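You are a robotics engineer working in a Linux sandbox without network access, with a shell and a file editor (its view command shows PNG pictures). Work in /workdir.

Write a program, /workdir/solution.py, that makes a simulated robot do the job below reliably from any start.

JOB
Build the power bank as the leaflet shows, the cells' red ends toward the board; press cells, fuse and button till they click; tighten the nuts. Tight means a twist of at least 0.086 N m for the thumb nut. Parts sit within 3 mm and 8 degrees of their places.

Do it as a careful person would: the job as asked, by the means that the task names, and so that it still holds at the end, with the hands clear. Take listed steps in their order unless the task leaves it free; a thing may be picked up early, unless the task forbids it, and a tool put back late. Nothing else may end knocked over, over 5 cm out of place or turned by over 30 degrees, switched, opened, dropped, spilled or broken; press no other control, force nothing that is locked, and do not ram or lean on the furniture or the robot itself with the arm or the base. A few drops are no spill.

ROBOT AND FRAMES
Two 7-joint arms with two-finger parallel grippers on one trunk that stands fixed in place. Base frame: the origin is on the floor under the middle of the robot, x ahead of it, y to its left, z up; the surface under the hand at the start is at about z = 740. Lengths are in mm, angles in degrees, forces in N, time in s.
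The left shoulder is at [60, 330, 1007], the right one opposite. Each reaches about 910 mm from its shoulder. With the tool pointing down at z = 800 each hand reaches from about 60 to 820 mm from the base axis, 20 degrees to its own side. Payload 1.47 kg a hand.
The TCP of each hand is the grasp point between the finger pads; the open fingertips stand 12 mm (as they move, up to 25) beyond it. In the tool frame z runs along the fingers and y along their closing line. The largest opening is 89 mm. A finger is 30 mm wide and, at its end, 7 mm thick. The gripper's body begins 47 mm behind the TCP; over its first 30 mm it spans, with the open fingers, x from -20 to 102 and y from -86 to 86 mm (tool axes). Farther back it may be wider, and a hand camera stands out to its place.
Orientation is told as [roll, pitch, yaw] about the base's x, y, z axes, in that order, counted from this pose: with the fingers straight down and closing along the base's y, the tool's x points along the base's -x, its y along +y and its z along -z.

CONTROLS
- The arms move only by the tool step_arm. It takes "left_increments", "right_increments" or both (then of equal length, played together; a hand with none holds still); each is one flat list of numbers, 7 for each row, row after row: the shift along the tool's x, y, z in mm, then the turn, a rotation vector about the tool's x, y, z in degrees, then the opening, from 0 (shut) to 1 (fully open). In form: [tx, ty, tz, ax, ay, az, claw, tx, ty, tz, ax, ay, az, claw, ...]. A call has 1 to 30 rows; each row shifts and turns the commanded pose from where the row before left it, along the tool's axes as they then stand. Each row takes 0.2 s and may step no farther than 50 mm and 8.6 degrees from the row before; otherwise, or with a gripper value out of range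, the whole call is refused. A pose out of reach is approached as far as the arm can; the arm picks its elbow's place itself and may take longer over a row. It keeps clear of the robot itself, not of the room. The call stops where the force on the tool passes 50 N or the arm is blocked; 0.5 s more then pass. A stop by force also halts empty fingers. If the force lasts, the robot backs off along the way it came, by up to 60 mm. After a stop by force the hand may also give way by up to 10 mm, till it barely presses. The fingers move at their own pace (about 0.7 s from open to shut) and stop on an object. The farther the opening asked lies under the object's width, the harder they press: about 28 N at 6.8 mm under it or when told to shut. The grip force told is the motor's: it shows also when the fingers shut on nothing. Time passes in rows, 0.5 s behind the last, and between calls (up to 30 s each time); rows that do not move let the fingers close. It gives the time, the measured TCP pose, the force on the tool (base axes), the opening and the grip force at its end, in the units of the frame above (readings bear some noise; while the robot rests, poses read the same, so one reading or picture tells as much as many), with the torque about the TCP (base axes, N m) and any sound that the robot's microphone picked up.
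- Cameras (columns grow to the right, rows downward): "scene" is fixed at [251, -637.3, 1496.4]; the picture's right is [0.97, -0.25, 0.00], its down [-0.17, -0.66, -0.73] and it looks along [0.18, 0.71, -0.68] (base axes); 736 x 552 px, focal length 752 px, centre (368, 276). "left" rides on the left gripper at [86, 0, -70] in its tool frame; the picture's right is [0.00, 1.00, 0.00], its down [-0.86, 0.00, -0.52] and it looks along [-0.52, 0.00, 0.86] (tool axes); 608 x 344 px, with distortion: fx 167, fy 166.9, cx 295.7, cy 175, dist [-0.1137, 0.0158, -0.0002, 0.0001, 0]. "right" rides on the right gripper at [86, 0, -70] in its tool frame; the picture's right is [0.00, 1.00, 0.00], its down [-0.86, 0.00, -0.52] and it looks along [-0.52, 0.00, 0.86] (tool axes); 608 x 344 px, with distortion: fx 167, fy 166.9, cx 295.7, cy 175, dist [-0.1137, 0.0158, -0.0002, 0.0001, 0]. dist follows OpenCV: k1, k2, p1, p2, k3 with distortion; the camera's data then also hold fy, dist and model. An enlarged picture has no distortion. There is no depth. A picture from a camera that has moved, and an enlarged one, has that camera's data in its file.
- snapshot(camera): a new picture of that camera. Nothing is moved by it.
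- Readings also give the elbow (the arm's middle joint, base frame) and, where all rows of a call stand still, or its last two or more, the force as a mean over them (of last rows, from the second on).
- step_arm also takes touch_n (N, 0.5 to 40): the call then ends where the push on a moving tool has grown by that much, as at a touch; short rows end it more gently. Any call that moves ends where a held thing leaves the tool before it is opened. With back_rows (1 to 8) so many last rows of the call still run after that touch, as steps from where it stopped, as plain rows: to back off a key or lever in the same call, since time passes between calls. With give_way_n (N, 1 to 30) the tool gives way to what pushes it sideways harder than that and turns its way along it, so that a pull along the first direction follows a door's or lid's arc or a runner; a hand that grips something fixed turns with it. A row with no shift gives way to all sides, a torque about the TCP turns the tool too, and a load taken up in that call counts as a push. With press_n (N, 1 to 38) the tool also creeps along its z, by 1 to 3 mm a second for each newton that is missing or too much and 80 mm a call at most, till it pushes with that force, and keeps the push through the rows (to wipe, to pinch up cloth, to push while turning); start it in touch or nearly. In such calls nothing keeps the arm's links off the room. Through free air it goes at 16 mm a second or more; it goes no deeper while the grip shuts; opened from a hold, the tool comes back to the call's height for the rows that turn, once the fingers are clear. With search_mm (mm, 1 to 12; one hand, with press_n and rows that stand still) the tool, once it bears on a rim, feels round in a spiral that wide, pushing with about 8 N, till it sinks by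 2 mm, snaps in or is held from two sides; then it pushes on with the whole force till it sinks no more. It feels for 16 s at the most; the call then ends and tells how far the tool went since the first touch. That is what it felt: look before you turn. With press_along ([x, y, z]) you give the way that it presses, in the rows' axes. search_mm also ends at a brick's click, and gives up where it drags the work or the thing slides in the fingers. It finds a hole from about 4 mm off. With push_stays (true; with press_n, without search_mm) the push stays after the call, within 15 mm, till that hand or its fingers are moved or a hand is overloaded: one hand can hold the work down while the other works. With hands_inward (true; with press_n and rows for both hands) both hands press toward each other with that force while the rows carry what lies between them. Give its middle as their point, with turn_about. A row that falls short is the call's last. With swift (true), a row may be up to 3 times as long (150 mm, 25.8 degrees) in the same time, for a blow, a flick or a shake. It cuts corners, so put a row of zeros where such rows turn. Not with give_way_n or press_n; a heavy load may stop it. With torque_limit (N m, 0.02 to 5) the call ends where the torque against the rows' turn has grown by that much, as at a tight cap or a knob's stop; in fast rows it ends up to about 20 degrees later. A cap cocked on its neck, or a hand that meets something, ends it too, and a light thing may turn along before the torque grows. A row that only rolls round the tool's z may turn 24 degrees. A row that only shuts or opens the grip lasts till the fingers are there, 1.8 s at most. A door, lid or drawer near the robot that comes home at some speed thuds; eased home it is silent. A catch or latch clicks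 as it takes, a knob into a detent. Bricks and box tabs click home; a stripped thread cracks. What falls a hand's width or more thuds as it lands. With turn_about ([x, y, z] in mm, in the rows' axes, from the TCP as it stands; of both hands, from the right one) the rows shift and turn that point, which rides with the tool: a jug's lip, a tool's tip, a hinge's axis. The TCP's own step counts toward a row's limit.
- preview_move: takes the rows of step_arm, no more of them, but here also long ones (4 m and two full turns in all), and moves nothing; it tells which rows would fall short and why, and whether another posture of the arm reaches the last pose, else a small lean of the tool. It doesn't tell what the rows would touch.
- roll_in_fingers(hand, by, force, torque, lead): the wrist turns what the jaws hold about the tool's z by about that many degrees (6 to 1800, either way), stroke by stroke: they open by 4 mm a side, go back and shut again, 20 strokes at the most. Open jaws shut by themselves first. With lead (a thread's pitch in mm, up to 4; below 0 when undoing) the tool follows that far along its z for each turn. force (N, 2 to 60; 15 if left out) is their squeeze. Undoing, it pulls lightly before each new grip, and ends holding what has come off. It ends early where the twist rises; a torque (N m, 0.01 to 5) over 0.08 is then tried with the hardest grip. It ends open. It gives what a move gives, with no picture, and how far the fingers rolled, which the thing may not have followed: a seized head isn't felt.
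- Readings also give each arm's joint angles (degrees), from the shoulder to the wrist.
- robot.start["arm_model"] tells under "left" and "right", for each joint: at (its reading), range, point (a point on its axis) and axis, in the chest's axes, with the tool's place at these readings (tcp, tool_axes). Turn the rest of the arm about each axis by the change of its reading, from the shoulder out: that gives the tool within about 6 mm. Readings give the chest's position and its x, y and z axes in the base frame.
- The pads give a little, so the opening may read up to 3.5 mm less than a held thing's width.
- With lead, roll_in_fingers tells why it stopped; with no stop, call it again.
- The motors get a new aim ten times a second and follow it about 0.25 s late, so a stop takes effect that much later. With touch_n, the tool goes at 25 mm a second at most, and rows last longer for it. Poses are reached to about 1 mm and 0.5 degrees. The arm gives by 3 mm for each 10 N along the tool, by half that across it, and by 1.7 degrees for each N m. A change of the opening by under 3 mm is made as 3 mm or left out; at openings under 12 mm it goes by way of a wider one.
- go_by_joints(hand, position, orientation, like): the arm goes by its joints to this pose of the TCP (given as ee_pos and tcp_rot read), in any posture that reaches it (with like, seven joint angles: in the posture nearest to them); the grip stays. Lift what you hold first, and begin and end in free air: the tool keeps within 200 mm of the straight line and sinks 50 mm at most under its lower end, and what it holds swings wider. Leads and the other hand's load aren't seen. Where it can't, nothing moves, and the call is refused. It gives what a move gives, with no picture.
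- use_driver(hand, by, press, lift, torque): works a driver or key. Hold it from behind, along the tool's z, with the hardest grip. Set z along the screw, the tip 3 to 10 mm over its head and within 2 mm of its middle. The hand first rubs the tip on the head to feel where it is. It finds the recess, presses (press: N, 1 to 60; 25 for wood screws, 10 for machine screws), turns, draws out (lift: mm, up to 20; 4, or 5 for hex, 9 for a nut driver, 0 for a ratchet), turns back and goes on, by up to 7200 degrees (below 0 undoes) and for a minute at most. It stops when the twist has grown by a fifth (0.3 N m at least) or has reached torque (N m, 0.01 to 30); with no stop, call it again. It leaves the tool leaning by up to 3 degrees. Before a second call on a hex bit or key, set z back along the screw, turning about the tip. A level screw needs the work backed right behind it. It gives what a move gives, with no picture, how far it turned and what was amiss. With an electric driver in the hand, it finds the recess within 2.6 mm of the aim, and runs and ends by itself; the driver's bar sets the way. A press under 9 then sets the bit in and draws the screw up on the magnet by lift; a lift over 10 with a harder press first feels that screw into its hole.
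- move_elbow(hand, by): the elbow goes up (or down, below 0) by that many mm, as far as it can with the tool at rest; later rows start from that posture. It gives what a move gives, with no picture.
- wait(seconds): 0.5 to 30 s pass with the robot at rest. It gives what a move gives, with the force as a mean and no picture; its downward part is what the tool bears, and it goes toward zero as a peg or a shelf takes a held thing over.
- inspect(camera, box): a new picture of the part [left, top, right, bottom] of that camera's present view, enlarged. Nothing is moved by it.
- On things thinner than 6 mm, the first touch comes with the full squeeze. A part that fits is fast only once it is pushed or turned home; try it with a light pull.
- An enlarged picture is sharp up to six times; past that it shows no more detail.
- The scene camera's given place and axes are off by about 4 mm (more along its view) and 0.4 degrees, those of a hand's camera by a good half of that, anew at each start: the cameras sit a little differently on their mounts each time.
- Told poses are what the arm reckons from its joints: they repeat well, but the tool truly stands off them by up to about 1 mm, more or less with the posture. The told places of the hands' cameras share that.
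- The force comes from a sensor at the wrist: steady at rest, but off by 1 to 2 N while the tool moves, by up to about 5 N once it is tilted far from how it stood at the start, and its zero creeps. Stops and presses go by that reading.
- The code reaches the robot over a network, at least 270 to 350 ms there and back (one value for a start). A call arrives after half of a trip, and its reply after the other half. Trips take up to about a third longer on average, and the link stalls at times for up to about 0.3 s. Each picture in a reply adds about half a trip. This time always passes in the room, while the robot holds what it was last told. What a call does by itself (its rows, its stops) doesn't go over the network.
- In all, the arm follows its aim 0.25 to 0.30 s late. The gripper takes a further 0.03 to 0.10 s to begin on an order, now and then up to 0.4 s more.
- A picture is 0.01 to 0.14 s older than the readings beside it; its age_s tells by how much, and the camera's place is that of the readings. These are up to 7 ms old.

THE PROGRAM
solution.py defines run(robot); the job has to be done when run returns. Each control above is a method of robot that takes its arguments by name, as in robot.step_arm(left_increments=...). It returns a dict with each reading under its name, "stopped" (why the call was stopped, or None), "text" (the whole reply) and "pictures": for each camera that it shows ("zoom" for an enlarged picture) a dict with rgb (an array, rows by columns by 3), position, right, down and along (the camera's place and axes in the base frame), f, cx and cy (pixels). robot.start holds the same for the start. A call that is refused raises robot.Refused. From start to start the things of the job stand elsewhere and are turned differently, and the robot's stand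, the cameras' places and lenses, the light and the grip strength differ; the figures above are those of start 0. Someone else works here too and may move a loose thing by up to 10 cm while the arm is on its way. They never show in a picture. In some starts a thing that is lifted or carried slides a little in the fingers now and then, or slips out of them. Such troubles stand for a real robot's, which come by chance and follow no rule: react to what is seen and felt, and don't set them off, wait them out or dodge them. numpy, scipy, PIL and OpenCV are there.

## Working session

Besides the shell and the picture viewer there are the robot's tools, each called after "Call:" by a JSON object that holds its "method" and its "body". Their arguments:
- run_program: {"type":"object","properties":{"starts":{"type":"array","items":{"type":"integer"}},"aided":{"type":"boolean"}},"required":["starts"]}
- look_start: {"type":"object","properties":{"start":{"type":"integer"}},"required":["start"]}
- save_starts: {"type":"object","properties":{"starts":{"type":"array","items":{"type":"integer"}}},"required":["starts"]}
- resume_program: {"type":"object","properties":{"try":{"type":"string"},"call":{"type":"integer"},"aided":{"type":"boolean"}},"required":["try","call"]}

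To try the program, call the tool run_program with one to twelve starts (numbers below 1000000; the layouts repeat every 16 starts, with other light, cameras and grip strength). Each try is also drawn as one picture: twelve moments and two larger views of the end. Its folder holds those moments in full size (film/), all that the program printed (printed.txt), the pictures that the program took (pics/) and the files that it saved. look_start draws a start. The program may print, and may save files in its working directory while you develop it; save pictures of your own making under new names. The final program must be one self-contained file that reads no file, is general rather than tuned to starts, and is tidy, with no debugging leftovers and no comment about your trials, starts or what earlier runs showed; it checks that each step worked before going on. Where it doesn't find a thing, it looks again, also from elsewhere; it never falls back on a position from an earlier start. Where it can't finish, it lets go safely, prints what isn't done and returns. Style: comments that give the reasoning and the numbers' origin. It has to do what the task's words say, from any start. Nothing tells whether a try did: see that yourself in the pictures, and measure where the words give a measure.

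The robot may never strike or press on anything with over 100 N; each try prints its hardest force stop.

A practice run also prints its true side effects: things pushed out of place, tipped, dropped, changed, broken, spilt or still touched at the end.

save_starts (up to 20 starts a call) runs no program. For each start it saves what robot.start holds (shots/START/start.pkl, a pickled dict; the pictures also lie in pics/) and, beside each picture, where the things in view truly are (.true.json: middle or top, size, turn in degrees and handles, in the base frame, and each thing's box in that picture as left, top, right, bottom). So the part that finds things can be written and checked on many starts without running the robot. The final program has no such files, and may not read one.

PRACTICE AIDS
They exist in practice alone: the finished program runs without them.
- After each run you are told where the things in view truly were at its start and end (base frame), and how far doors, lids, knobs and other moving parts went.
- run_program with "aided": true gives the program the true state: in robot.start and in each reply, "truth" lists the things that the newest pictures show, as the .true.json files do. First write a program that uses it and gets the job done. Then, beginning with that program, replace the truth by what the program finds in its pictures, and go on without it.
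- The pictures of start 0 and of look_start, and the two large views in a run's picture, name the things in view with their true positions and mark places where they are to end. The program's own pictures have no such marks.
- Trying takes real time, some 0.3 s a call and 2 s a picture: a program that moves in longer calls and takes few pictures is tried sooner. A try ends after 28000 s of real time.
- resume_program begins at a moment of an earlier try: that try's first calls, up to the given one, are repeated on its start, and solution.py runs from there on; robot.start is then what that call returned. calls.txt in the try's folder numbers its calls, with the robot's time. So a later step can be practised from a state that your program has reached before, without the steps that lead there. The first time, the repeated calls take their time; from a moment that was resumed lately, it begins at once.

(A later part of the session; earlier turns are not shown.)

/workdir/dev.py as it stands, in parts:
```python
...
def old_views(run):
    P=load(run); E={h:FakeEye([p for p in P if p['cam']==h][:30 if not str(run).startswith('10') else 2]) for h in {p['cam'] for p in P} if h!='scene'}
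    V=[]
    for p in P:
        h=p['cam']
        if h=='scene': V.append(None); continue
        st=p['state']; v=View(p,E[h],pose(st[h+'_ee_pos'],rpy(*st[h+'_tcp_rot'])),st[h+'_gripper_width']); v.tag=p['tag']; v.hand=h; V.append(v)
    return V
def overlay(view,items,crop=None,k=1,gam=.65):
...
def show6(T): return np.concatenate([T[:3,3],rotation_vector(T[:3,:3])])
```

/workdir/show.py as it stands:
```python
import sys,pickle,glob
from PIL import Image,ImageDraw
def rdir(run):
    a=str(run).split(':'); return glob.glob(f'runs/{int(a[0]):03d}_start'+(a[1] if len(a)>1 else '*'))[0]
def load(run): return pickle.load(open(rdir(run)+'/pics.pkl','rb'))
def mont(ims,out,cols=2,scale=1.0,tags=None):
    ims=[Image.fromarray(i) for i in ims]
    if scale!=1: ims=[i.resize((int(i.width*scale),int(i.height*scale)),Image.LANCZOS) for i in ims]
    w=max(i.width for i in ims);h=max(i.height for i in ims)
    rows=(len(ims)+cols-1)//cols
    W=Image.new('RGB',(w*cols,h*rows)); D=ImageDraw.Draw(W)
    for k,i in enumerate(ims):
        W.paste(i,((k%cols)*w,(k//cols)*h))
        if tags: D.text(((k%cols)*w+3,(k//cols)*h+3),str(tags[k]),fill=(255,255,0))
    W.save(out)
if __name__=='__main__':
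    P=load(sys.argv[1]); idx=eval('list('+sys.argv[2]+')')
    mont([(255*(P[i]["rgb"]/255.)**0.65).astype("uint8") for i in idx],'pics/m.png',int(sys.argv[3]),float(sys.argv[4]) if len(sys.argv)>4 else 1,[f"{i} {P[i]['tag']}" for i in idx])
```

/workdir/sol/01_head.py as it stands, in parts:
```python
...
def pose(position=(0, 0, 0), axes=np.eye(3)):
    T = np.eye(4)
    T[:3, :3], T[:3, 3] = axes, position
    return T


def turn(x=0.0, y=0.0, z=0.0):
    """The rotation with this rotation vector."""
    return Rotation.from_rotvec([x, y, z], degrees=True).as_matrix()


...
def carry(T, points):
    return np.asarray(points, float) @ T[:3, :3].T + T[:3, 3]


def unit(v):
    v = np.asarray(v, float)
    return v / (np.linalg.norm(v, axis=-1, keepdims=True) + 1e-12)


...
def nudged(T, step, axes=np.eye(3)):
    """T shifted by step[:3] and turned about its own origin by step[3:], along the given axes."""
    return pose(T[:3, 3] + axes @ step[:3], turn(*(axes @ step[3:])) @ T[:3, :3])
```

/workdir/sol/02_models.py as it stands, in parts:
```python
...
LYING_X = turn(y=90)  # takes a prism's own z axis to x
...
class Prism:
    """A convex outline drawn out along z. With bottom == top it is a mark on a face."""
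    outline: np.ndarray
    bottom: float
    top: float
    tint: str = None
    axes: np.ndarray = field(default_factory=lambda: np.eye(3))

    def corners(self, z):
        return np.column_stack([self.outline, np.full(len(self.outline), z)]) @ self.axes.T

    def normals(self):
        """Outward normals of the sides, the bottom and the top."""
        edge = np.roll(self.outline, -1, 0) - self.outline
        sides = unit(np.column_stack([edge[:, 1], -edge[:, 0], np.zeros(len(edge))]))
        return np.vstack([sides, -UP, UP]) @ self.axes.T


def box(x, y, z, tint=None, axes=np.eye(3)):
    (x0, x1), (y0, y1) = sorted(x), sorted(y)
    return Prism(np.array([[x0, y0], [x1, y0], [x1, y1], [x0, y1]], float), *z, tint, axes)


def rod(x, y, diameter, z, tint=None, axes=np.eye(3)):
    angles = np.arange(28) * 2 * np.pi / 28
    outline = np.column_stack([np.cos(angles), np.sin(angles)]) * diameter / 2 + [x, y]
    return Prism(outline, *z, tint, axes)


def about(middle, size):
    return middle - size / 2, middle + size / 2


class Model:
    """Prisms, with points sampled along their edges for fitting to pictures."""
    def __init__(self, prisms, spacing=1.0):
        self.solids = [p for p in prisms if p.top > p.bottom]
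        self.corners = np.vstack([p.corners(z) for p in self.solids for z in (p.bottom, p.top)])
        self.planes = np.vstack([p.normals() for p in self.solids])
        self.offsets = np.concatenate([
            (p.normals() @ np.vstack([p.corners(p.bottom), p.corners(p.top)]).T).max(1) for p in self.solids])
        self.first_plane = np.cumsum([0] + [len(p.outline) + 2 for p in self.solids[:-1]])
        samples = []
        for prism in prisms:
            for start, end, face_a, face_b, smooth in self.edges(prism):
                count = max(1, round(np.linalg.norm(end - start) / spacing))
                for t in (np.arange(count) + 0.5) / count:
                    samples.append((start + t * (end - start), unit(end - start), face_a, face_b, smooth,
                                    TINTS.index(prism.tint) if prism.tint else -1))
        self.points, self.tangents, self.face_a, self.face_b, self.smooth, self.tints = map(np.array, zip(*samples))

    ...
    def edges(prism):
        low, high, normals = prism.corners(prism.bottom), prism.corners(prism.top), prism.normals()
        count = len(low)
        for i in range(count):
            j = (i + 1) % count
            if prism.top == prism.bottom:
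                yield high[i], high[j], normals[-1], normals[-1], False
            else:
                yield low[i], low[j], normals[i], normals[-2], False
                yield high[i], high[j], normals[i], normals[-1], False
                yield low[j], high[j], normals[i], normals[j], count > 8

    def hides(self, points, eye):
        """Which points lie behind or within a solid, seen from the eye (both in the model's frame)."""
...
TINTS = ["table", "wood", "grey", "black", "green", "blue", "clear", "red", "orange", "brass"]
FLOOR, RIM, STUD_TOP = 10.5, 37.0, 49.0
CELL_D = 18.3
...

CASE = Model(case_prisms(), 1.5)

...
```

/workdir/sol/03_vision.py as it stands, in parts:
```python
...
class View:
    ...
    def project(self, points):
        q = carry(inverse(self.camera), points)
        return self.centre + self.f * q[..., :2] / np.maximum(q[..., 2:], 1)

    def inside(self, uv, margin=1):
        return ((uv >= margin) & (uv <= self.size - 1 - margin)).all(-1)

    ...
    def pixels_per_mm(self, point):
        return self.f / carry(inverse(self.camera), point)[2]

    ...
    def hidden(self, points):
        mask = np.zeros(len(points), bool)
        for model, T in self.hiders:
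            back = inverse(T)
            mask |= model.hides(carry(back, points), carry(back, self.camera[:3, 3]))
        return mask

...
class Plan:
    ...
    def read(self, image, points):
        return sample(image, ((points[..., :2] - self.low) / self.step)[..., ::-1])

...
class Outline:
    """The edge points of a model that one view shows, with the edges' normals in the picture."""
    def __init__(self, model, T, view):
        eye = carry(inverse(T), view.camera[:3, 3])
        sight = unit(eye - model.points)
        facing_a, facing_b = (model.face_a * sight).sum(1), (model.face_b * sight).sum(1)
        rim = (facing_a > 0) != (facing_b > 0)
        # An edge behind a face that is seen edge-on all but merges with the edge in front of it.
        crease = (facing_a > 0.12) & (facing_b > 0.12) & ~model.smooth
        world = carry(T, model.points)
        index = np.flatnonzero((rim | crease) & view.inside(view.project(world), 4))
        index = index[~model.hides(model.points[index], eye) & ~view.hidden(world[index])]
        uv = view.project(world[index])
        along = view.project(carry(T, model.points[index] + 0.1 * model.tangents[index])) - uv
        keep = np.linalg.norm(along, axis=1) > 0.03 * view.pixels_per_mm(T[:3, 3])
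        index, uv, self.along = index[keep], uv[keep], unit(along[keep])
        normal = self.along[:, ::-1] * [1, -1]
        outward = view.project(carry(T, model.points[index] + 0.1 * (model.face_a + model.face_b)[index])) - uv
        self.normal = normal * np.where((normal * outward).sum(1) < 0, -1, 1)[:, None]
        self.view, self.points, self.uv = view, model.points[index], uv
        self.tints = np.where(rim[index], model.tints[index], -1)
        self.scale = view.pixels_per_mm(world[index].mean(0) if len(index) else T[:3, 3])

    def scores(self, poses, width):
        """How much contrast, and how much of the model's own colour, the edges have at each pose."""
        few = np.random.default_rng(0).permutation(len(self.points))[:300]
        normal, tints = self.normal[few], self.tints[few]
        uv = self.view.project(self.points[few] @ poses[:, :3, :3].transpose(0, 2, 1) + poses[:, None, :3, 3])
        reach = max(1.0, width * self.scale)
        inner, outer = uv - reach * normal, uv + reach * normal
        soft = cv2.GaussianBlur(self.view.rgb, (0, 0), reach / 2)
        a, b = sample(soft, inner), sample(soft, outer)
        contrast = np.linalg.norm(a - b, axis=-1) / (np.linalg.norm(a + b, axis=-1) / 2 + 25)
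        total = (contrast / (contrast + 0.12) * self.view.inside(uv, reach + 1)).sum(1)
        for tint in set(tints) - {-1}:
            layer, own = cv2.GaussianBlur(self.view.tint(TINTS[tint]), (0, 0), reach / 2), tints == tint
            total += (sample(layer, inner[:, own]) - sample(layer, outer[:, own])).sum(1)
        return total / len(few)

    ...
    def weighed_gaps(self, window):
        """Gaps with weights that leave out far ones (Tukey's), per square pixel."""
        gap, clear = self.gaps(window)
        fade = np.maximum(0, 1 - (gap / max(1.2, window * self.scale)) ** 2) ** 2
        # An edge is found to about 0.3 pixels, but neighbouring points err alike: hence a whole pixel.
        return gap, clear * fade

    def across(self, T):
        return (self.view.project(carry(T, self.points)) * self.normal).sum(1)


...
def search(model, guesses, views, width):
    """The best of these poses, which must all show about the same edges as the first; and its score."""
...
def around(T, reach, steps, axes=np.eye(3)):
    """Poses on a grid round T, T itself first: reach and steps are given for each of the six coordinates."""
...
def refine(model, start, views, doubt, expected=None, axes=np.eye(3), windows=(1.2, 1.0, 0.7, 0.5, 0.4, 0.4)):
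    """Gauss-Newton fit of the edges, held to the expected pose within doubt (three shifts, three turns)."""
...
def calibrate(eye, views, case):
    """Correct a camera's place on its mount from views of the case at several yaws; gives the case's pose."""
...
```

```bash
cd /workdir && cat > t8.py <<'E'
import os; os.environ['OPENBLAS_NUM_THREADS']='1'
from dev import *
cal=pickle.load(open('cal10.pkl','rb')); W=[]
for s in (1,6,12,15):
    for v in old_views(f'10:{s}'):
        if v.tag=='cal': v.eye.correction,T=cal[s,v.hand]; W.append([v,T])
V=old_views(4)[:12]; T=calibrate(V[0].eye,V,at(408,56,740)); print(show6(V[0].eye.correction),show6(T)); W+=[[v,T] for v in V]
P=dict(floor=10.5,wi=25,wo=28,li=109,lo=112,px=14,py=98.8,gx=22,gw=2.5,gz=36.3,g0=-19.7,g1=-2.2,g2=50.2,g3=67.6,mx=11.1,pl=9,pw=2,p0=-34.3,p1=35.4,ml=8,mw=2,m0=12.1,m1=82,
 rw=1.5,rz=19.3,s0=-45.8,s1=23.9,s2=93.7,sw=4,sx=21,sz=19.3,stx=19.6,sty=103.8,std=4,stz=48,pgx=16,pg0=-91,pg1=-58,pgD=8,pgd=4,bz=16,pz=20,bot=8,e=3)
def build(p):
    g=types.SimpleNamespace(**p); F=g.floor
    pr=[box((-g.wi,g.wi),(-g.li,g.li),(g.bot,F))]
    ribs=[(g.s0-g.sw/2-g.e,g.s0-g.sw/2),(g.s0+g.sw/2,g.s1-g.sw/2),(g.s1+g.sw/2,g.s2-g.sw/2),(g.s2+g.sw/2,g.s2+g.sw/2+g.e)]
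    for side in(-1,1):
        pr+=[box((g.wi*side,g.wo*side),(-g.lo,g.lo),(g.bot,RIM)),box((-g.wi,g.wi),(g.li*side,g.lo*side),(g.bot,RIM))]
        pr+=[box((g.px*side,g.wi*side),(g.py*e,g.li*e),(F,RIM)) for e in(-1,1)]
        pr+=[box((g.gx*side,g.wi*side),about(y,g.gw),(F,g.gz)) for y in(g.g0,g.g1,g.g2,g.g3)]
        for y in(g.p0,g.p1): pr+=[box(about(g.mx*side,g.pl),about(y,g.pw),(F,F)),box(about(g.mx*side,g.pw),about(y,g.pl),(F,F))]
        pr+=[box(about(g.mx*side,g.mw),about(y,g.ml),(F,F)) for y in(g.m0,g.m1)]
        pr+=[box((g.sx*side,g.wi*side),y,(F,g.sz)) for y in ribs]
        pr+=[rod(g.stx*side,g.sty*e,g.std,(RIM,g.stz)) for e in(-1,1)]
    pr+=[box((-g.rw,g.rw),y,(F,g.rz)) for y in ribs]
    for x,y in((0,g.pg0),(g.pgx,g.pg1),(-g.pgx,g.pg1)): pr+=[rod(x,y,g.pgD,(F,g.bz)),rod(x,y,g.pgd,(g.bz,g.pz))]
    return Model(pr,1.5137)
for it,win in enumerate((1.0,.8,.6,.5,.4,.4)):
    M=build(P); keys=list(P); D=[]
    for k in keys: m=build({**P,k:P[k]+1e-4}); D.append((m.points-M.points)/1e-4)
    D=np.array(D); N=np.eye(len(keys))*1.; b=np.zeros(len(keys)); ms=[]
    idx={tuple(p):i for i,p in enumerate(M.points)}
    for w in W:
        v=w[0]; f=refine(M,w[1],[v],(1,1,1,.03,.03,1),windows=(.8,.5) if it==0 else (.5,)); w[1]=T=f.pose; ms.append(f.match)
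        o=Outline(M,T,v); g,wt=o.weighed_gaps(win); I=np.array([idx[tuple(p)] for p in o.points]); base=o.across(T)
        J=np.column_stack([((v.project(carry(T,o.points+.01*d[I]))*o.normal).sum(1)-base)/.01 for d in D])
        Jp=np.column_stack([(o.across(nudged(T,.01*e))-base)/.01 for e in np.eye(6)[[0,1,2,5]]])
        A=Jp.T@(Jp*wt[:,None])+np.diag([1,1,10,1]); C=J.T@(Jp*wt[:,None])
        N+=J.T@(J*wt[:,None])-C@np.linalg.solve(A,C.T); b+=J.T@(g*wt)-C@np.linalg.solve(A,Jp.T@(g*wt))
    d=np.linalg.solve(N,b)
    for k,x in zip(keys,d): P[k]+=x
    print(np.mean(ms).round(3),np.mean([w[1][2,3] for w in W]).round(2),np.abs(d).max().round(2))
print({k:round(float(x),2) for k,x in P.items()})
M=build(P); mont([overlay(W[i][0],[(M,W[i][1])],k=1.4) for i in (32,34,38,41)],'pics/m.png',2)
E
python t8.py
```

```text
[ 0.19 -0.15  0.65  0.13 -0.12 -0.07] [407.18  54.9  740.     0.02  -0.01  -0.05]
0.667 739.94 0.91
0.717 739.92 0.68
0.748 739.9 0.31
0.759 739.89 0.13
0.764 739.88 0.06
0.765 739.88 0.03
{'floor': 10.39, 'wi': 25.07, 'wo': 27.98, 'li': 109.14, 'lo': 112.02, 'px': 14.1, 'py': 99.15, 'gx': 22.11, 'gw': 2.31, 'gz': 35.96, 'g0': -19.5, 'g1': -1.98, 'g2': 50.35, 'g3': 67.83, 'mx': 11.11, 'pl': 8.57, 'pw': 1.93, 'p0': -34.19, 'p1': 35.69, 'ml': 7.79, 'mw': 1.93, 'm0': 12.39, 'm1': 82.27, 'rw': 1.4, 'rz': 19.24, 's0': -45.67, 's1': 24.2, 's2': 94.03, 'sw': 4.04, 'sx': 20.76, 'sz': 18.99, 'stx': 19.51, 'sty': 104.06, 'std': 3.95, 'stz': 48.21, 'pgx': 16.03, 'pg0': -91.05, 'pg1': -58.05, 'pgD': 8.03, 'pgd': 3.95, 'bz': 14.24, 'pz': 19.24, 'bot': 6.86, 'e': 2.77}
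```

View /workdir/pics/m.png

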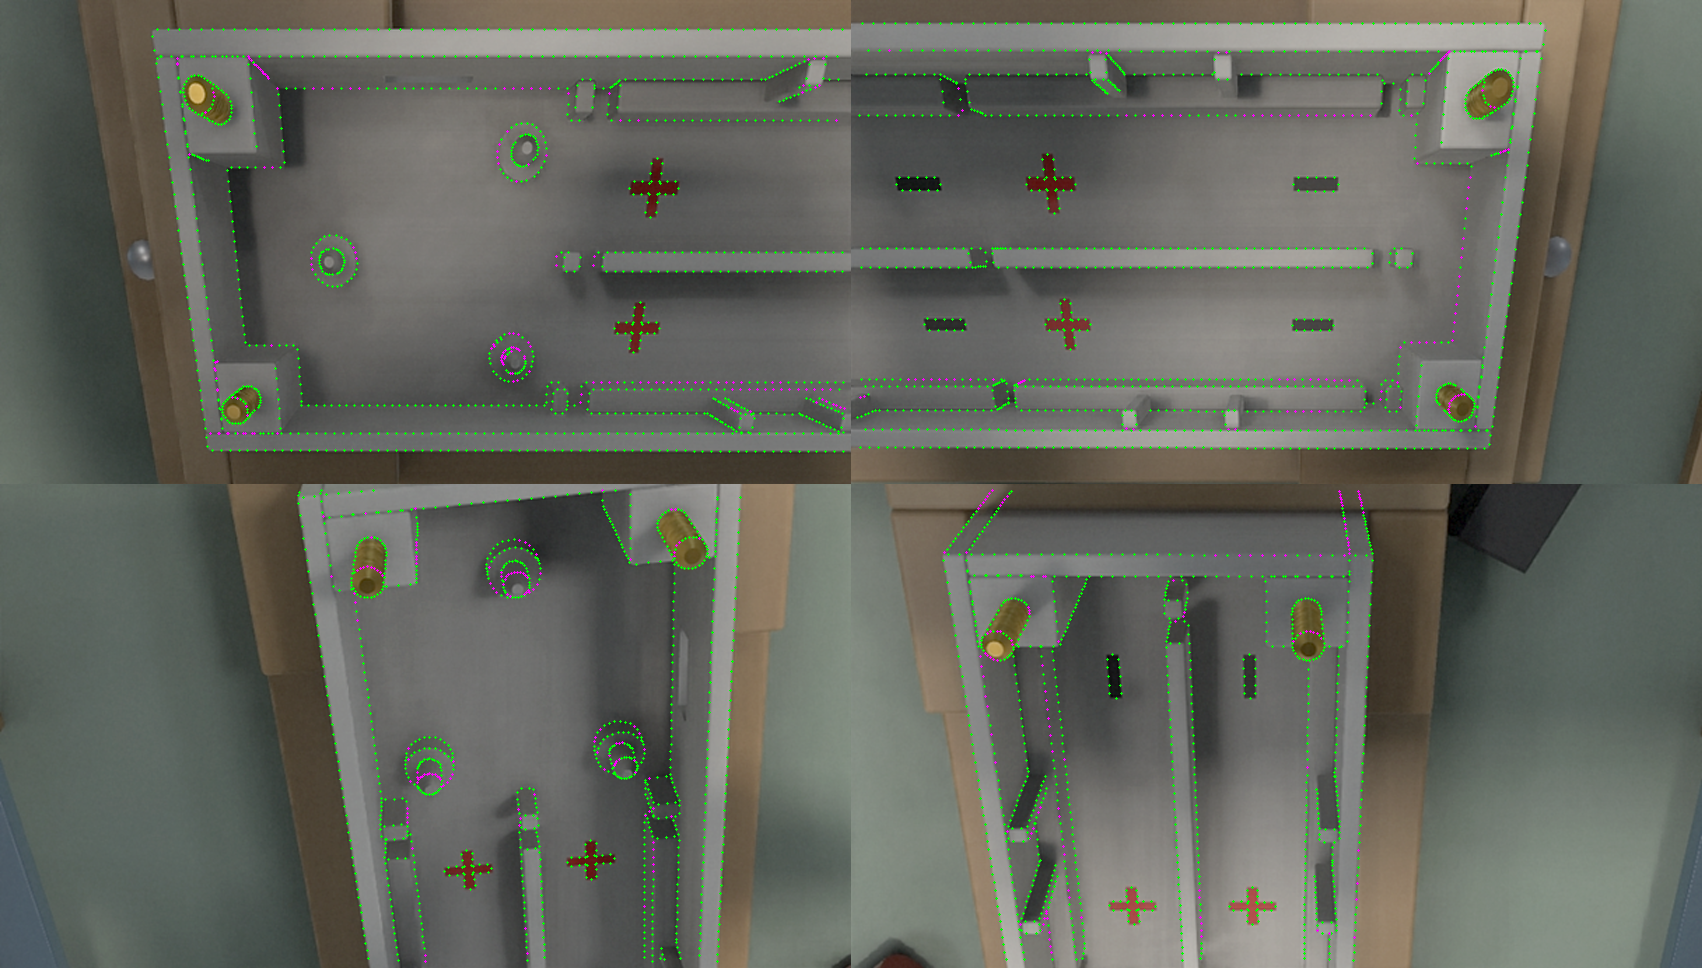

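```bash
cd /workdir && python - <<'E'
s=open('sol/02_models.py').read()
a=s.index('FLOOR, RIM, STUD_TOP'); b=s.index('CASE = Model(')
s=s[:a]+'''JIG_TOP, FLOOR, RIB_TOP, RIM, STUD_TOP = 7.0, 10.4, 19.2, 37.0, 49.0
CELL_D = 18.3
CELL_TOP = FLOOR + CELL_D
BOARD_Y, BOARD_Z = -74.5, 14.3
PLATE_Y = (-45.7, 24.2, 94.05)
BAY_X, BAY_Y = (-11.1, 11.1), (-10.75, 59.1)
STUDS = ((-19.5, -104.05), (19.5, 104.05), (19.5, -104.05), (-19.5, 104.05))  # crosswise, as nuts are tightened


def case_prisms():
    prisms = [box((-25, 25), (-109, 109), (JIG_TOP, FLOOR))]
    a, b, c = PLATE_Y  # the ribs leave 4 mm slots for the plates
    ribs = ((a - 4.8, a - 2), (a + 2, b - 2), (b + 2, c - 2), (c + 2, c + 4.8))
    prisms += [box((-1.4, 1.4), y, (FLOOR, RIB_TOP)) for y in ribs]
    for side in (-1, 1):
        prisms += [box((25.05 * side, 28 * side), (-112, 112), (JIG_TOP, RIM)),
                   box((-25, 25), (109.1 * side, 112 * side), (JIG_TOP, RIM))]
        prisms += [box((20.8 * side, 25.05 * side), y, (FLOOR, RIB_TOP)) for y in ribs]
        prisms += [box((14.1 * side, 25.05 * side), (99.1 * end, 109.1 * end), (FLOOR, RIM)) for end in (-1, 1)]
        for y, shift in ((y, shift) for y in BAY_Y for shift in (-8.75, 8.75)):  # the clamps' guides
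            prisms.append(box((22.1 * side, 25.05 * side), about(y + shift, 2.3), (RIB_TOP, 36)))
        for y in BAY_Y:  # the plus and minus signs
            prisms += [box(about(11.1 * side, 8.6), about(y - 23.4, 1.9), (FLOOR, FLOOR)),
                       box(about(11.1 * side, 1.9), about(y - 23.4, 8.6), (FLOOR, FLOOR)),
                       box(about(11.1 * side, 1.9), about(y + 23.15, 7.8), (FLOOR, FLOOR))]
    prisms += [rod(x, y, 4, (RIM, STUD_TOP - 0.8)) for x, y in STUDS]
    for x, y in ((0, -91), (16, -58), (-16, -58)):  # the board's pegs
        prisms += [rod(x, y, 8, (FLOOR, BOARD_Z)), rod(x, y, 4, (BOARD_Z, 19.2))]
    return prisms


'''+s[b:]
open('sol/02_models.py','w').write(s)
E
cat > t9.py <<'E'
import os; os.environ['OPENBLAS_NUM_THREADS']='1'
from dev import *
V=old_views(4)[:12]; T=calibrate(V[0].eye,V,at(408,56,740)); cor=V[0].eye.correction
V=old_views(5); V[0].eye.correction=cor
ims=[]
def tune(name,build,P,views,T,doubt=(2,2,1,.1,.1,5),reach=(2,2,0,0,0,4)):
    M=build(types.SimpleNamespace(**P)); T,_=search(M,around(T,reach,(.5,.5,1,1,1,2)),views,.7); T0=T
    for it,win in enumerate((1.0,.8,.6,.5,.4,.3,.3)):
        M=build(types.SimpleNamespace(**P)); keys=list(P)
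        D=np.array([(build(types.SimpleNamespace(**{**P,k:P[k]+1e-4})).points-M.points)/1e-4 for k in keys]); n=len(keys)
        N=np.diag([3.]*n+list(1/np.square(doubt))); b=np.zeros(n+6); idx={tuple(p):i for i,p in enumerate(M.points)}; ms=[]
        for v in views:
            o=Outline(M,T,v); g,wt=o.weighed_gaps(win); I=np.array([idx[tuple(p)] for p in o.points]); base=o.across(T); ms.append(wt.mean())
            J=np.column_stack([((v.project(carry(T,o.points+.01*d[I]))*o.normal).sum(1)-base)/.01 for d in D]+[(o.across(nudged(T,.01*e))-base)/.01 for e in np.eye(6)])
            N+=J.T@(J*wt[:,None]); b+=J.T@(g*wt)
        d=np.linalg.solve(N,b); T=nudged(T,d[n:])
        for k,x in zip(keys,d): P[k]+=x
    print(name,show6(T),np.round(ms,2),{k:round(float(x),2) for k,x in P.items()})
    for v in views[:4]: ims.append(cv2.resize(overlay(v,[(M,T)],k=1.5,crop=(T[:3,3],200)),(400,400)))
sp=.6137
tune('board',lambda g:Model([box((-g.a,g.a),(-g.b,g.b),(-g.t,g.t)),box((-g.c,g.c),(-g.c2,g.c2),(g.t,g.cz)),rod(0,0,g.sd,(g.cz,g.sz)),box((g.h0,g.h1),(g.h2,g.h3),(g.t,g.hz)),box(about(g.sx,g.sl),about(g.sy,g.sw),(g.hz,g.hz)),box(about(g.ux,g.uw),(g.u0,g.u1),(g.t,g.uz)),*(rod(x,y,g.hd,(g.t,g.t)) for x,y in((g.x0,0),(-g.x0,g.y0),(-g.x0,-g.y0)))],sp),
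 dict(a=22.5,b=23.5,t=1,c=8,c2=8,cz=12.5,sd=4,sz=17,h0=-9.8,h1=11.8,h2=12,h3=21.7,hz=9.3,sx=1,sl=15,sy=16.9,sw=2.6,ux=-.7,uw=9,u0=-23.5,u1=-16.5,uz=5,hd=5,x0=16.5,y0=16),V[0:4],at(386,-135,741,-142))
Rf=turn(z=-41)@turn(x=90)
c=np.array([492.6,-107,742.5])+Rf[:,2]*3.2
tune('fuse',lambda g:Model([box((-g.a,g.a),(-g.b,g.b),(-g.c,g.c)),*(box((g.x0*s,g.x1*s),(-g.t,g.t),(g.z,-g.c)) for s in(-1,1))],sp),dict(a=9.5,b=2.5,c=5.5,x0=2,x1=7.1,t=.5,z=-11),V[4:8],pose(c,Rf))
tune('clamp',lambda g:Model([box((-g.a,g.a),(-g.b,g.b),(-g.c,g.c))],sp),dict(a=24.5,b=7,c=3.75),V[12:16],at(498,-167,743.75,146+90))
tune('nut',lambda g:Model([rod(0,0,g.d,(-g.c,g.c)),rod(0,0,g.h,(g.c,g.c))],sp),dict(d=15.8,c=5.5,h=4.6),V[16:20],at(319.5,-108,745.5),reach=(2,2,0,0,0,0))
Rc=turn(z=132)@turn(x=90)
tune('cap',lambda g:Model([rod(0,0,g.d,(-g.c,g.e)),rod(0,0,g.d2,(g.e,g.c)),rod(0,0,g.h,(g.c,g.c),axes=turn(x=180))],sp),dict(d=12.8,c=8.2,e=7.4,d2=11.4,h=5),V[20:24],pose((344.5,64,746.4),Rc))
tune('plate',lambda g:Model([box((-g.a,g.a),(-g.b,g.b),(-1,g.c)),*(rod(g.x*s,g.z,g.d,(g.b,g.b),axes=turn(x=90)@turn(y=r)) for s in(-1,1) for r in(0,180))],sp),dict(a=24.5,b=1.5,c=12,x=11.1,z=-2.9,d=11),V[24:28],at(278,55,755),doubt=(2,2,.01,1,1,2))
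mont(ims,'pics/m.png',6,.7)
E
python t9.py
```

```text
board [ 384.96 -135.1   741.34   -0.12   -0.08 -142.22] [0.66 0.57 0.63 0.63] {'a': 22.47, 'b': 23.4, 't': 0.92, 'c': 7.8, 'c2': 7.9, 'cz': 12.43, 'sd': 3.69, 'sz': 16.64, 'h0': -9.83, 'h1': 11.84, 'h2': 12.24, 'h3': 21.96, 'hz': 8.78, 'sx': 0.94, 'sl': 14.95, 'sy': 17.1, 'sw': 2.76, 'ux': -0.8, 'uw': 8.21, 'u0': -23.3, 'u1': -16.59, 'uz': 4.17, 'hd': 5.0, 'x0': 16.52, 'y0': 15.99}
fuse [ 489.96 -109.46  742.75   84.39  -31.7   -31.93] [0.75 0.49 0.63 0.77] {'a': 9.49, 'b': 1.89, 'c': 5.47, 'x0': 1.75, 'x1': 7.04, 't': 0.91, 'z': -10.46}
clamp [ 497.45 -167.09  743.94   -0.2     0.15 -124.12] [0.85 0.86 0.79 0.78] {'a': 24.52, 'b': 7.03, 'c': 2.21}
nut [ 319.35 -108.28  746.4    -0.21    0.1    -1.33] [0.8  0.59 0.8  0.54] {'d': 15.83, 'c': 4.57, 'h': 4.67}
cap [343.77  63.45 746.76  43.86  98.95  98.96] [0.53 0.7  0.65 0.54] {'d': 12.99, 'c': 7.89, 'e': 7.85, 'd2': 12.94, 'h': 5.01}
plate [277.19  54.68 755.03   0.2   -0.25   0.17] [0.58 0.69 0.4  0.61] {'a': 24.51, 'b': 1.64, 'c': 12.08, 'x': 11.08, 'z': -2.43, 'd': 9.92}
```

View /workdir/pics/m.png

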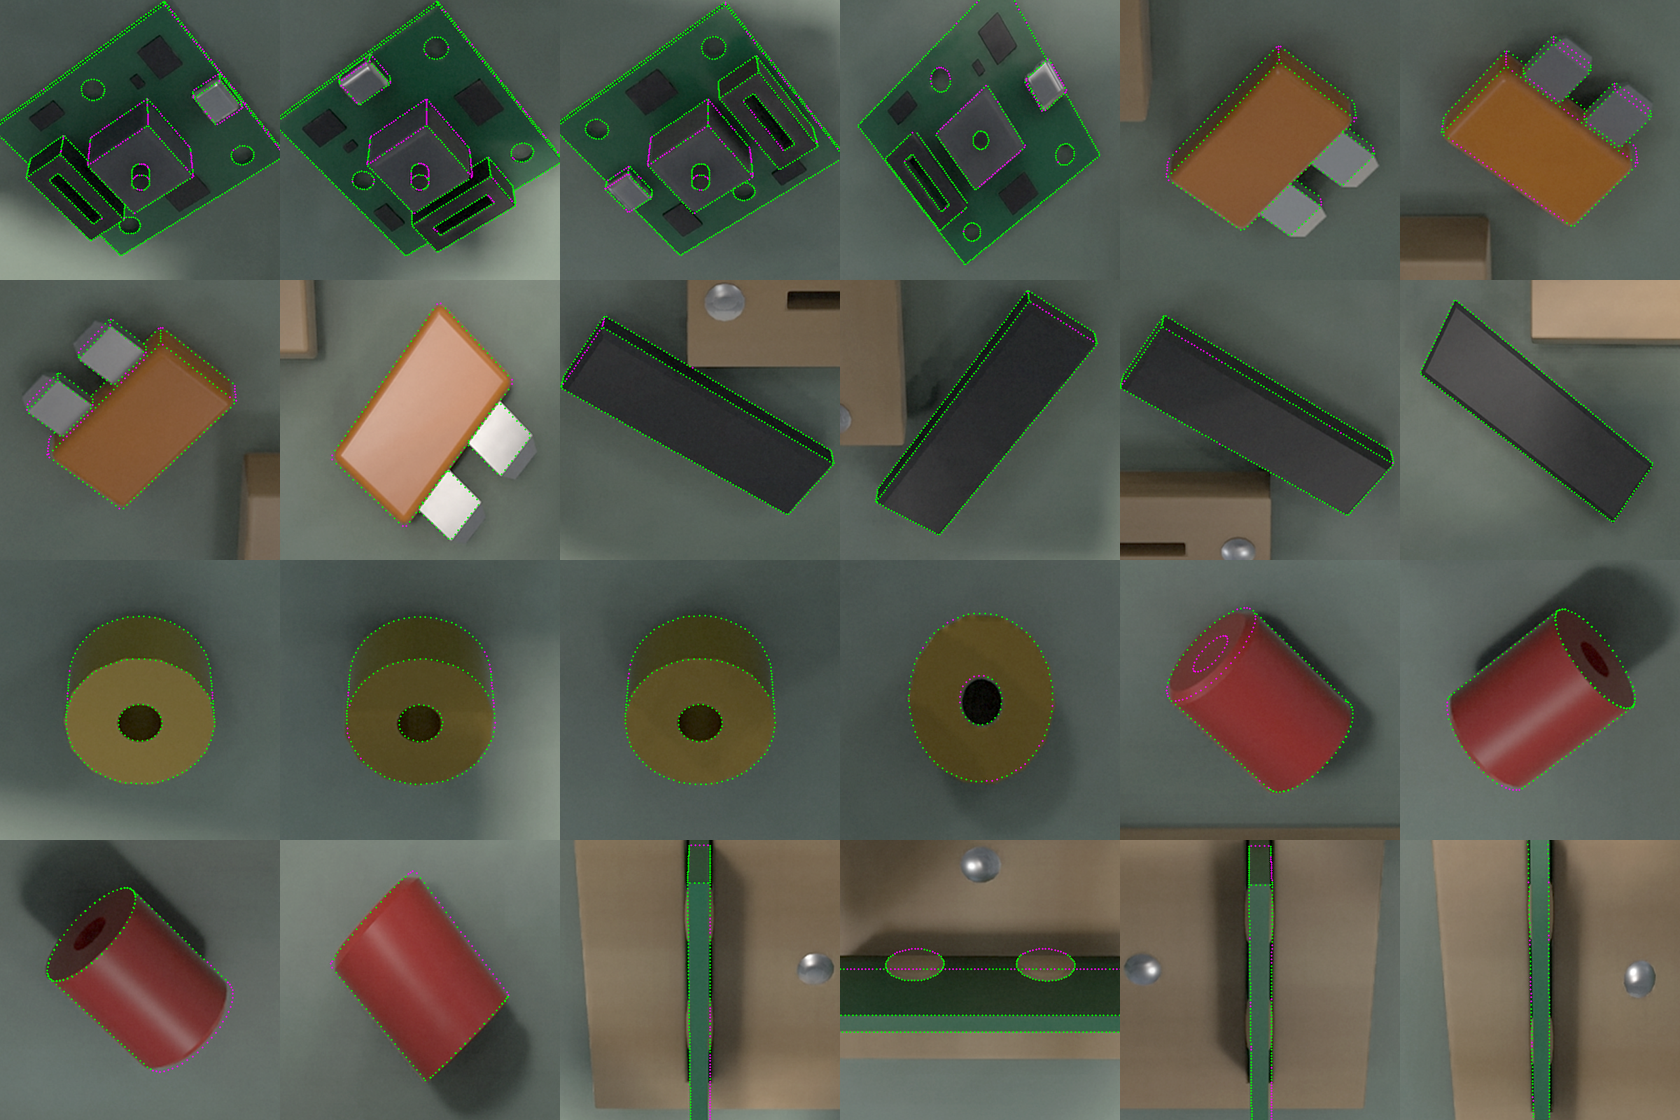

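```bash
cd /workdir && python - <<'E'
s=open('sol/02_models.py').read()
s=s.replace('''    axes: np.ndarray = field(default_factory=lambda: np.eye(3))
''','''    axes: np.ndarray = field(default_factory=lambda: np.eye(3))
    rounding: tuple = (0, 0)  # radii of the bottom and top edges
''')
s=s.replace('''def box(x, y, z, tint=None, axes=np.eye(3)):''','''def box(x, y, z, tint=None, rounding=0):''')
s=s.replace("float), *z, tint, axes)","float), *z, tint, rounding=(rounding, rounding))")
s=s.replace("def rod(x, y, diameter, z, tint=None, axes=np.eye(3)):","def rod(x, y, diameter, z, tint=None, axes=np.eye(3), rounding=(0, 0)):")
s=s.replace("return Prism(outline, *z, tint, axes)","return Prism(outline, *z, tint, axes, rounding)")
s=s.replace("for start, end, face_a, face_b, smooth in self.edges(prism):","for start, end, face_a, face_b, smooth, radius in self.edges(prism):")
s=s.replace("""face_a, face_b, smooth,
                                    TINTS""","""face_a, face_b, smooth, radius,
                                    TINTS""")
s=s.replace("""        self.points, self.tangents, self.face_a, self.face_b, self.smooth, self.tints = map(np.array, zip(*samples))""",
"""        (self.points, self.tangents, self.face_a, self.face_b,
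         self.smooth, self.radii, self.tints) = map(np.array, zip(*samples))""")
s=s.replace("""normals[-1], normals[-1], False
""","""normals[-1], normals[-1], False, 0
""").replace("normals[i], normals[-2], False","normals[i], normals[-2], False, prism.rounding[0]").replace("normals[i], normals[-1], False","normals[i], normals[-1], False, prism.rounding[1]").replace("normals[j], count > 8","normals[j], count > 8, min(prism.rounding) * (count <= 8)")
open('sol/02_models.py','w').write(s)
s=open('sol/03_vision.py').read()
a=s.index('        # An edge behind a face'); b=s.index('    def scores')
s=s[:a]+'''        # An edge behind a face that is seen edge-on all but merges with the edge in front of it.
        crease = (facing_a > 0.12) & (facing_b > 0.12) & ~model.smooth & (model.radii == 0)
        sideways = np.cross(model.tangents, sight)
        world = carry(T, model.points)
        index = np.flatnonzero((rim | crease) & (np.linalg.norm(sideways, axis=1) > 0.3)
                               & view.inside(view.project(world), 4))
        self.index = index = index[~model.hides(model.points[index], eye) & ~view.hidden(world[index])]
        corner, sideways = (model.face_a + model.face_b)[index], unit(sideways[index])
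        outward = sideways * np.where((sideways * corner).sum(1, keepdims=True) < 0, -1, 1)
        # A rounded edge shows its outline where the line of sight grazes it.
        self.view, self.points = view, model.points[index] + model.radii[index, None] * (outward - corner)
        self.uv = view.project(carry(T, self.points))
        self.along = unit(view.project(carry(T, self.points + 0.1 * model.tangents[index])) - self.uv)
        normal, away = self.along[:, ::-1] * [1, -1], view.project(carry(T, self.points + 0.1 * outward)) - self.uv
        self.normal = normal * np.where((normal * away).sum(1, keepdims=True) < 0, -1, 1)
        self.tints = np.where(rim[index], model.tints[index], -1)
        self.scale = view.pixels_per_mm(world[index].mean(0) if len(index) else T[:3, 3])

'''+s[b:]
open('sol/03_vision.py','w').write(s)
s=open('t9.py').read()
s=s.replace("""        D=np.array([(build(types.SimpleNamespace(**{**P,k:P[k]+1e-4})).points-M.points)/1e-4 for k in keys]); n=len(keys)""",
"""        MS=[build(types.SimpleNamespace(**{**P,k:P[k]+1e-4})) for k in keys]; n=len(keys)""")
s=s.replace("I=np.array([idx[tuple(p)] for p in o.points]);","I=o.index; rr=(o.points-M.points[I])/np.maximum(M.radii[I],1e-9)[:,None]; D=[((m.points-M.points)[I]+rr*(m.radii-M.radii)[I,None])/1e-4 for m in MS];").replace("d[I]","d")
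a=s.index("tune('board'"); 
s=s[:a]+'''tune('board',lambda g:Model([box((-g.a,g.a),(-g.b,g.b),(-g.t,g.t)),box((-g.c,g.c),(-g.c,g.c),(g.t,g.cz),rounding=g.r),rod(0,0,g.sd,(g.cz,g.sz),rounding=(0,.8)),box((g.h0,g.h1),(g.h2,g.h3),(g.t,g.hz)),box(about(g.sx,g.sl),about(g.sy,g.sw),(g.hz,g.hz)),box(about(g.ux,g.uw),(g.u0,g.u1),(g.t,g.uz),rounding=g.ur),*(rod(x,y,g.hd,(g.t,g.t)) for x,y in((g.x0,0),(-g.x0,g.y0),(-g.x0,-g.y0))),
 box(about(g.ax,g.aw),about(g.ay,g.ah),(g.t,2)),box(about(g.bx,g.bw),about(g.by,g.bh),(g.t,2)),box(about(g.ex,g.ew),about(g.ey,g.eh),(g.t,2))],sp),
 dict(a=22.5,b=23.5,t=1,c=8,r=1,cz=12.5,sd=4,sz=17,h0=-9.8,h1=11.8,h2=12.2,h3=22,hz=8.8,sx=1,sl=15,sy=17.1,sw=2.7,ux=-.8,uw=8.5,u0=-23.5,u1=-16.5,uz=4.3,ur=.7,hd=5,x0=16.5,y0=16,ax=13.5,aw=8,ay=-14,ah=8,bx=-15,bw=8,by=0,bh=8,ex=16,ew=5,ey=12,eh=7),V[0:4],at(385,-135,741,-142))
Rf=turn(z=-41)@turn(x=90)
tune('fuse',lambda g:Model([box((-g.a,g.a),(-g.b,g.b),(-g.c,g.c),rounding=g.r),*(box((g.x0*s,g.x1*s),(-g.t,g.t),(g.z,-g.c)) for s in(-1,1))],sp),dict(a=9.5,b=2.5,c=5.5,r=1,x0=1.8,x1=7.1,t=.9,z=-10.5),V[4:8],pose((490,-109.5,742.7),Rf))
tune('clamp',lambda g:Model([box((-g.a,g.a),(-g.b,g.b),(-g.c,g.c),rounding=g.r)],sp),dict(a=24.5,b=7,c=3,r=1),V[12:16],at(498,-167,743.75,146+90))
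tune('nut',lambda g:Model([rod(0,0,g.d,(-g.c,g.c)),rod(0,0,g.h,(g.c,g.c))],sp),dict(d=15.8,c=4.6,h=4.6),V[16:20],at(319.5,-108,746.3),reach=(2,2,0,0,0,0))
Rc=turn(z=132+180)@turn(x=90)
tune('cap',lambda g:Model([rod(0,0,g.d,(-g.c,g.c),rounding=(0,g.r)),rod(0,0,g.h,(g.c,g.c),axes=turn(x=180))],sp),dict(d=13,c=8.2,r=1.2,h=5),V[20:24],pose((344,63.5,746.6),Rc))
V=old_views(6); V[0].eye.correction=cor
tune('cell',lambda g:Model([rod(0,0,g.d,(-g.l,g.b),None,LYING_X,(g.r,0)),rod(0,0,g.d2,(g.b,g.l),None,LYING_X,(0,g.r))],sp),dict(d=18.3,d2=18.3,l=32,b=24,r=.7),V[12:13],at(610,182,749.2,-16),doubt=(2,2,.01,.01,.01,5),reach=(3,3,0,0,0,4))
V=old_views(9); V[10].eye.correction=cor
tune('cover',lambda g:Model([box((-g.a,g.a),(-g.b,g.b),(-g.c,g.c))],sp*3),dict(a=112,b=28,c=2.5),V[10:11],at(522.5,55,756.5,-90),doubt=(2,2,.01,.01,.01,5),reach=(3,3,0,0,0,2))
mont(ims,'pics/m.png',6,.7)
'''
open('t9.py','w').write(s)
E
python t9.py
```

```text
board [ 384.97 -135.11  741.33   -0.1    -0.08 -142.21] [0.69 0.62 0.67 0.67] {'a': 22.46, 'b': 23.39, 't': 0.93, 'c': 8.08, 'r': 1.67, 'cz': 13.19, 'sd': 3.86, 'sz': 17.29, 'h0': -9.84, 'h1': 11.84, 'h2': 12.23, 'h3': 21.95, 'hz': 8.79, 'sx': 0.94, 'sl': 14.96, 'sy': 17.1, 'sw': 2.74, 'ux': -0.82, 'uw': 8.09, 'u0': -23.33, 'u1': -16.46, 'uz': 4.06, 'ur': 0.98, 'hd': 5.01, 'x0': 16.51, 'y0': 15.99, 'ax': 13.99, 'aw': 7.91, 'ay': -14.54, 'ah': 8.75, 'bx': -15.51, 'bw': 8.84, 'by': -0.49, 'bh': 8.93, 'ex': 15.65, 'ew': 5.67, 'ey': 11.53, 'eh': 6.92}
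fuse [ 489.93 -109.49  742.71   85.16  -31.75  -31.94] [0.82 0.53 0.73 0.68] {'a': 9.52, 'b': 2.83, 'c': 5.5, 'r': 1.26, 'x0': 1.74, 'x1': 7.06, 't': 0.87, 'z': -10.49}
clamp [ 497.45 -167.1   743.94   -0.42    0.53 -124.14] [0.92 0.94 0.9  0.82] {'a': 24.55, 'b': 7.05, 'c': 2.38, 'r': 0.29}
nut [ 319.34 -108.28  746.4    -0.17    0.17   -1.1 ] [0.79 0.59 0.8  0.53] {'d': 15.83, 'c': 4.57, 'h': 4.67}
cap [343.65  63.39 746.8   83.82 -37.42 -37.59] [0.57 0.75 0.73 0.64] {'d': 13.01, 'c': 7.99, 'r': 1.26, 'h': 4.6}
cell [610.  182.  749.2   0.    0.  -16. ] [nan] {'d': 18.3, 'd2': 18.3, 'l': 32.0, 'b': 24.0, 'r': 0.7}
cover [522.1   54.32 756.5   -0.    -0.   -90.03] [0.86] {'a': 111.97, 'b': 27.91, 'c': 2.42}/workdir/t9.py:13: RuntimeWarning: Mean of empty slice.
  o=Outline(M,T,v); g,wt=o.weighed_gaps(win); I=o.index; rr=(o.points-M.points[I])/np.maximum(M.radii[I],1e-9)[:,None]; D=[((m.points-M.points)[I]+rr*(m.radii-M.radii)[I,None])/1e-4 for m in MS]; base=o.across(T); ms.append(wt.mean())
numpy/_core/_methods.py:144: RuntimeWarning: invalid value encountered in scalar divide
  ret = ret.dtype.type(ret / rcount)
```

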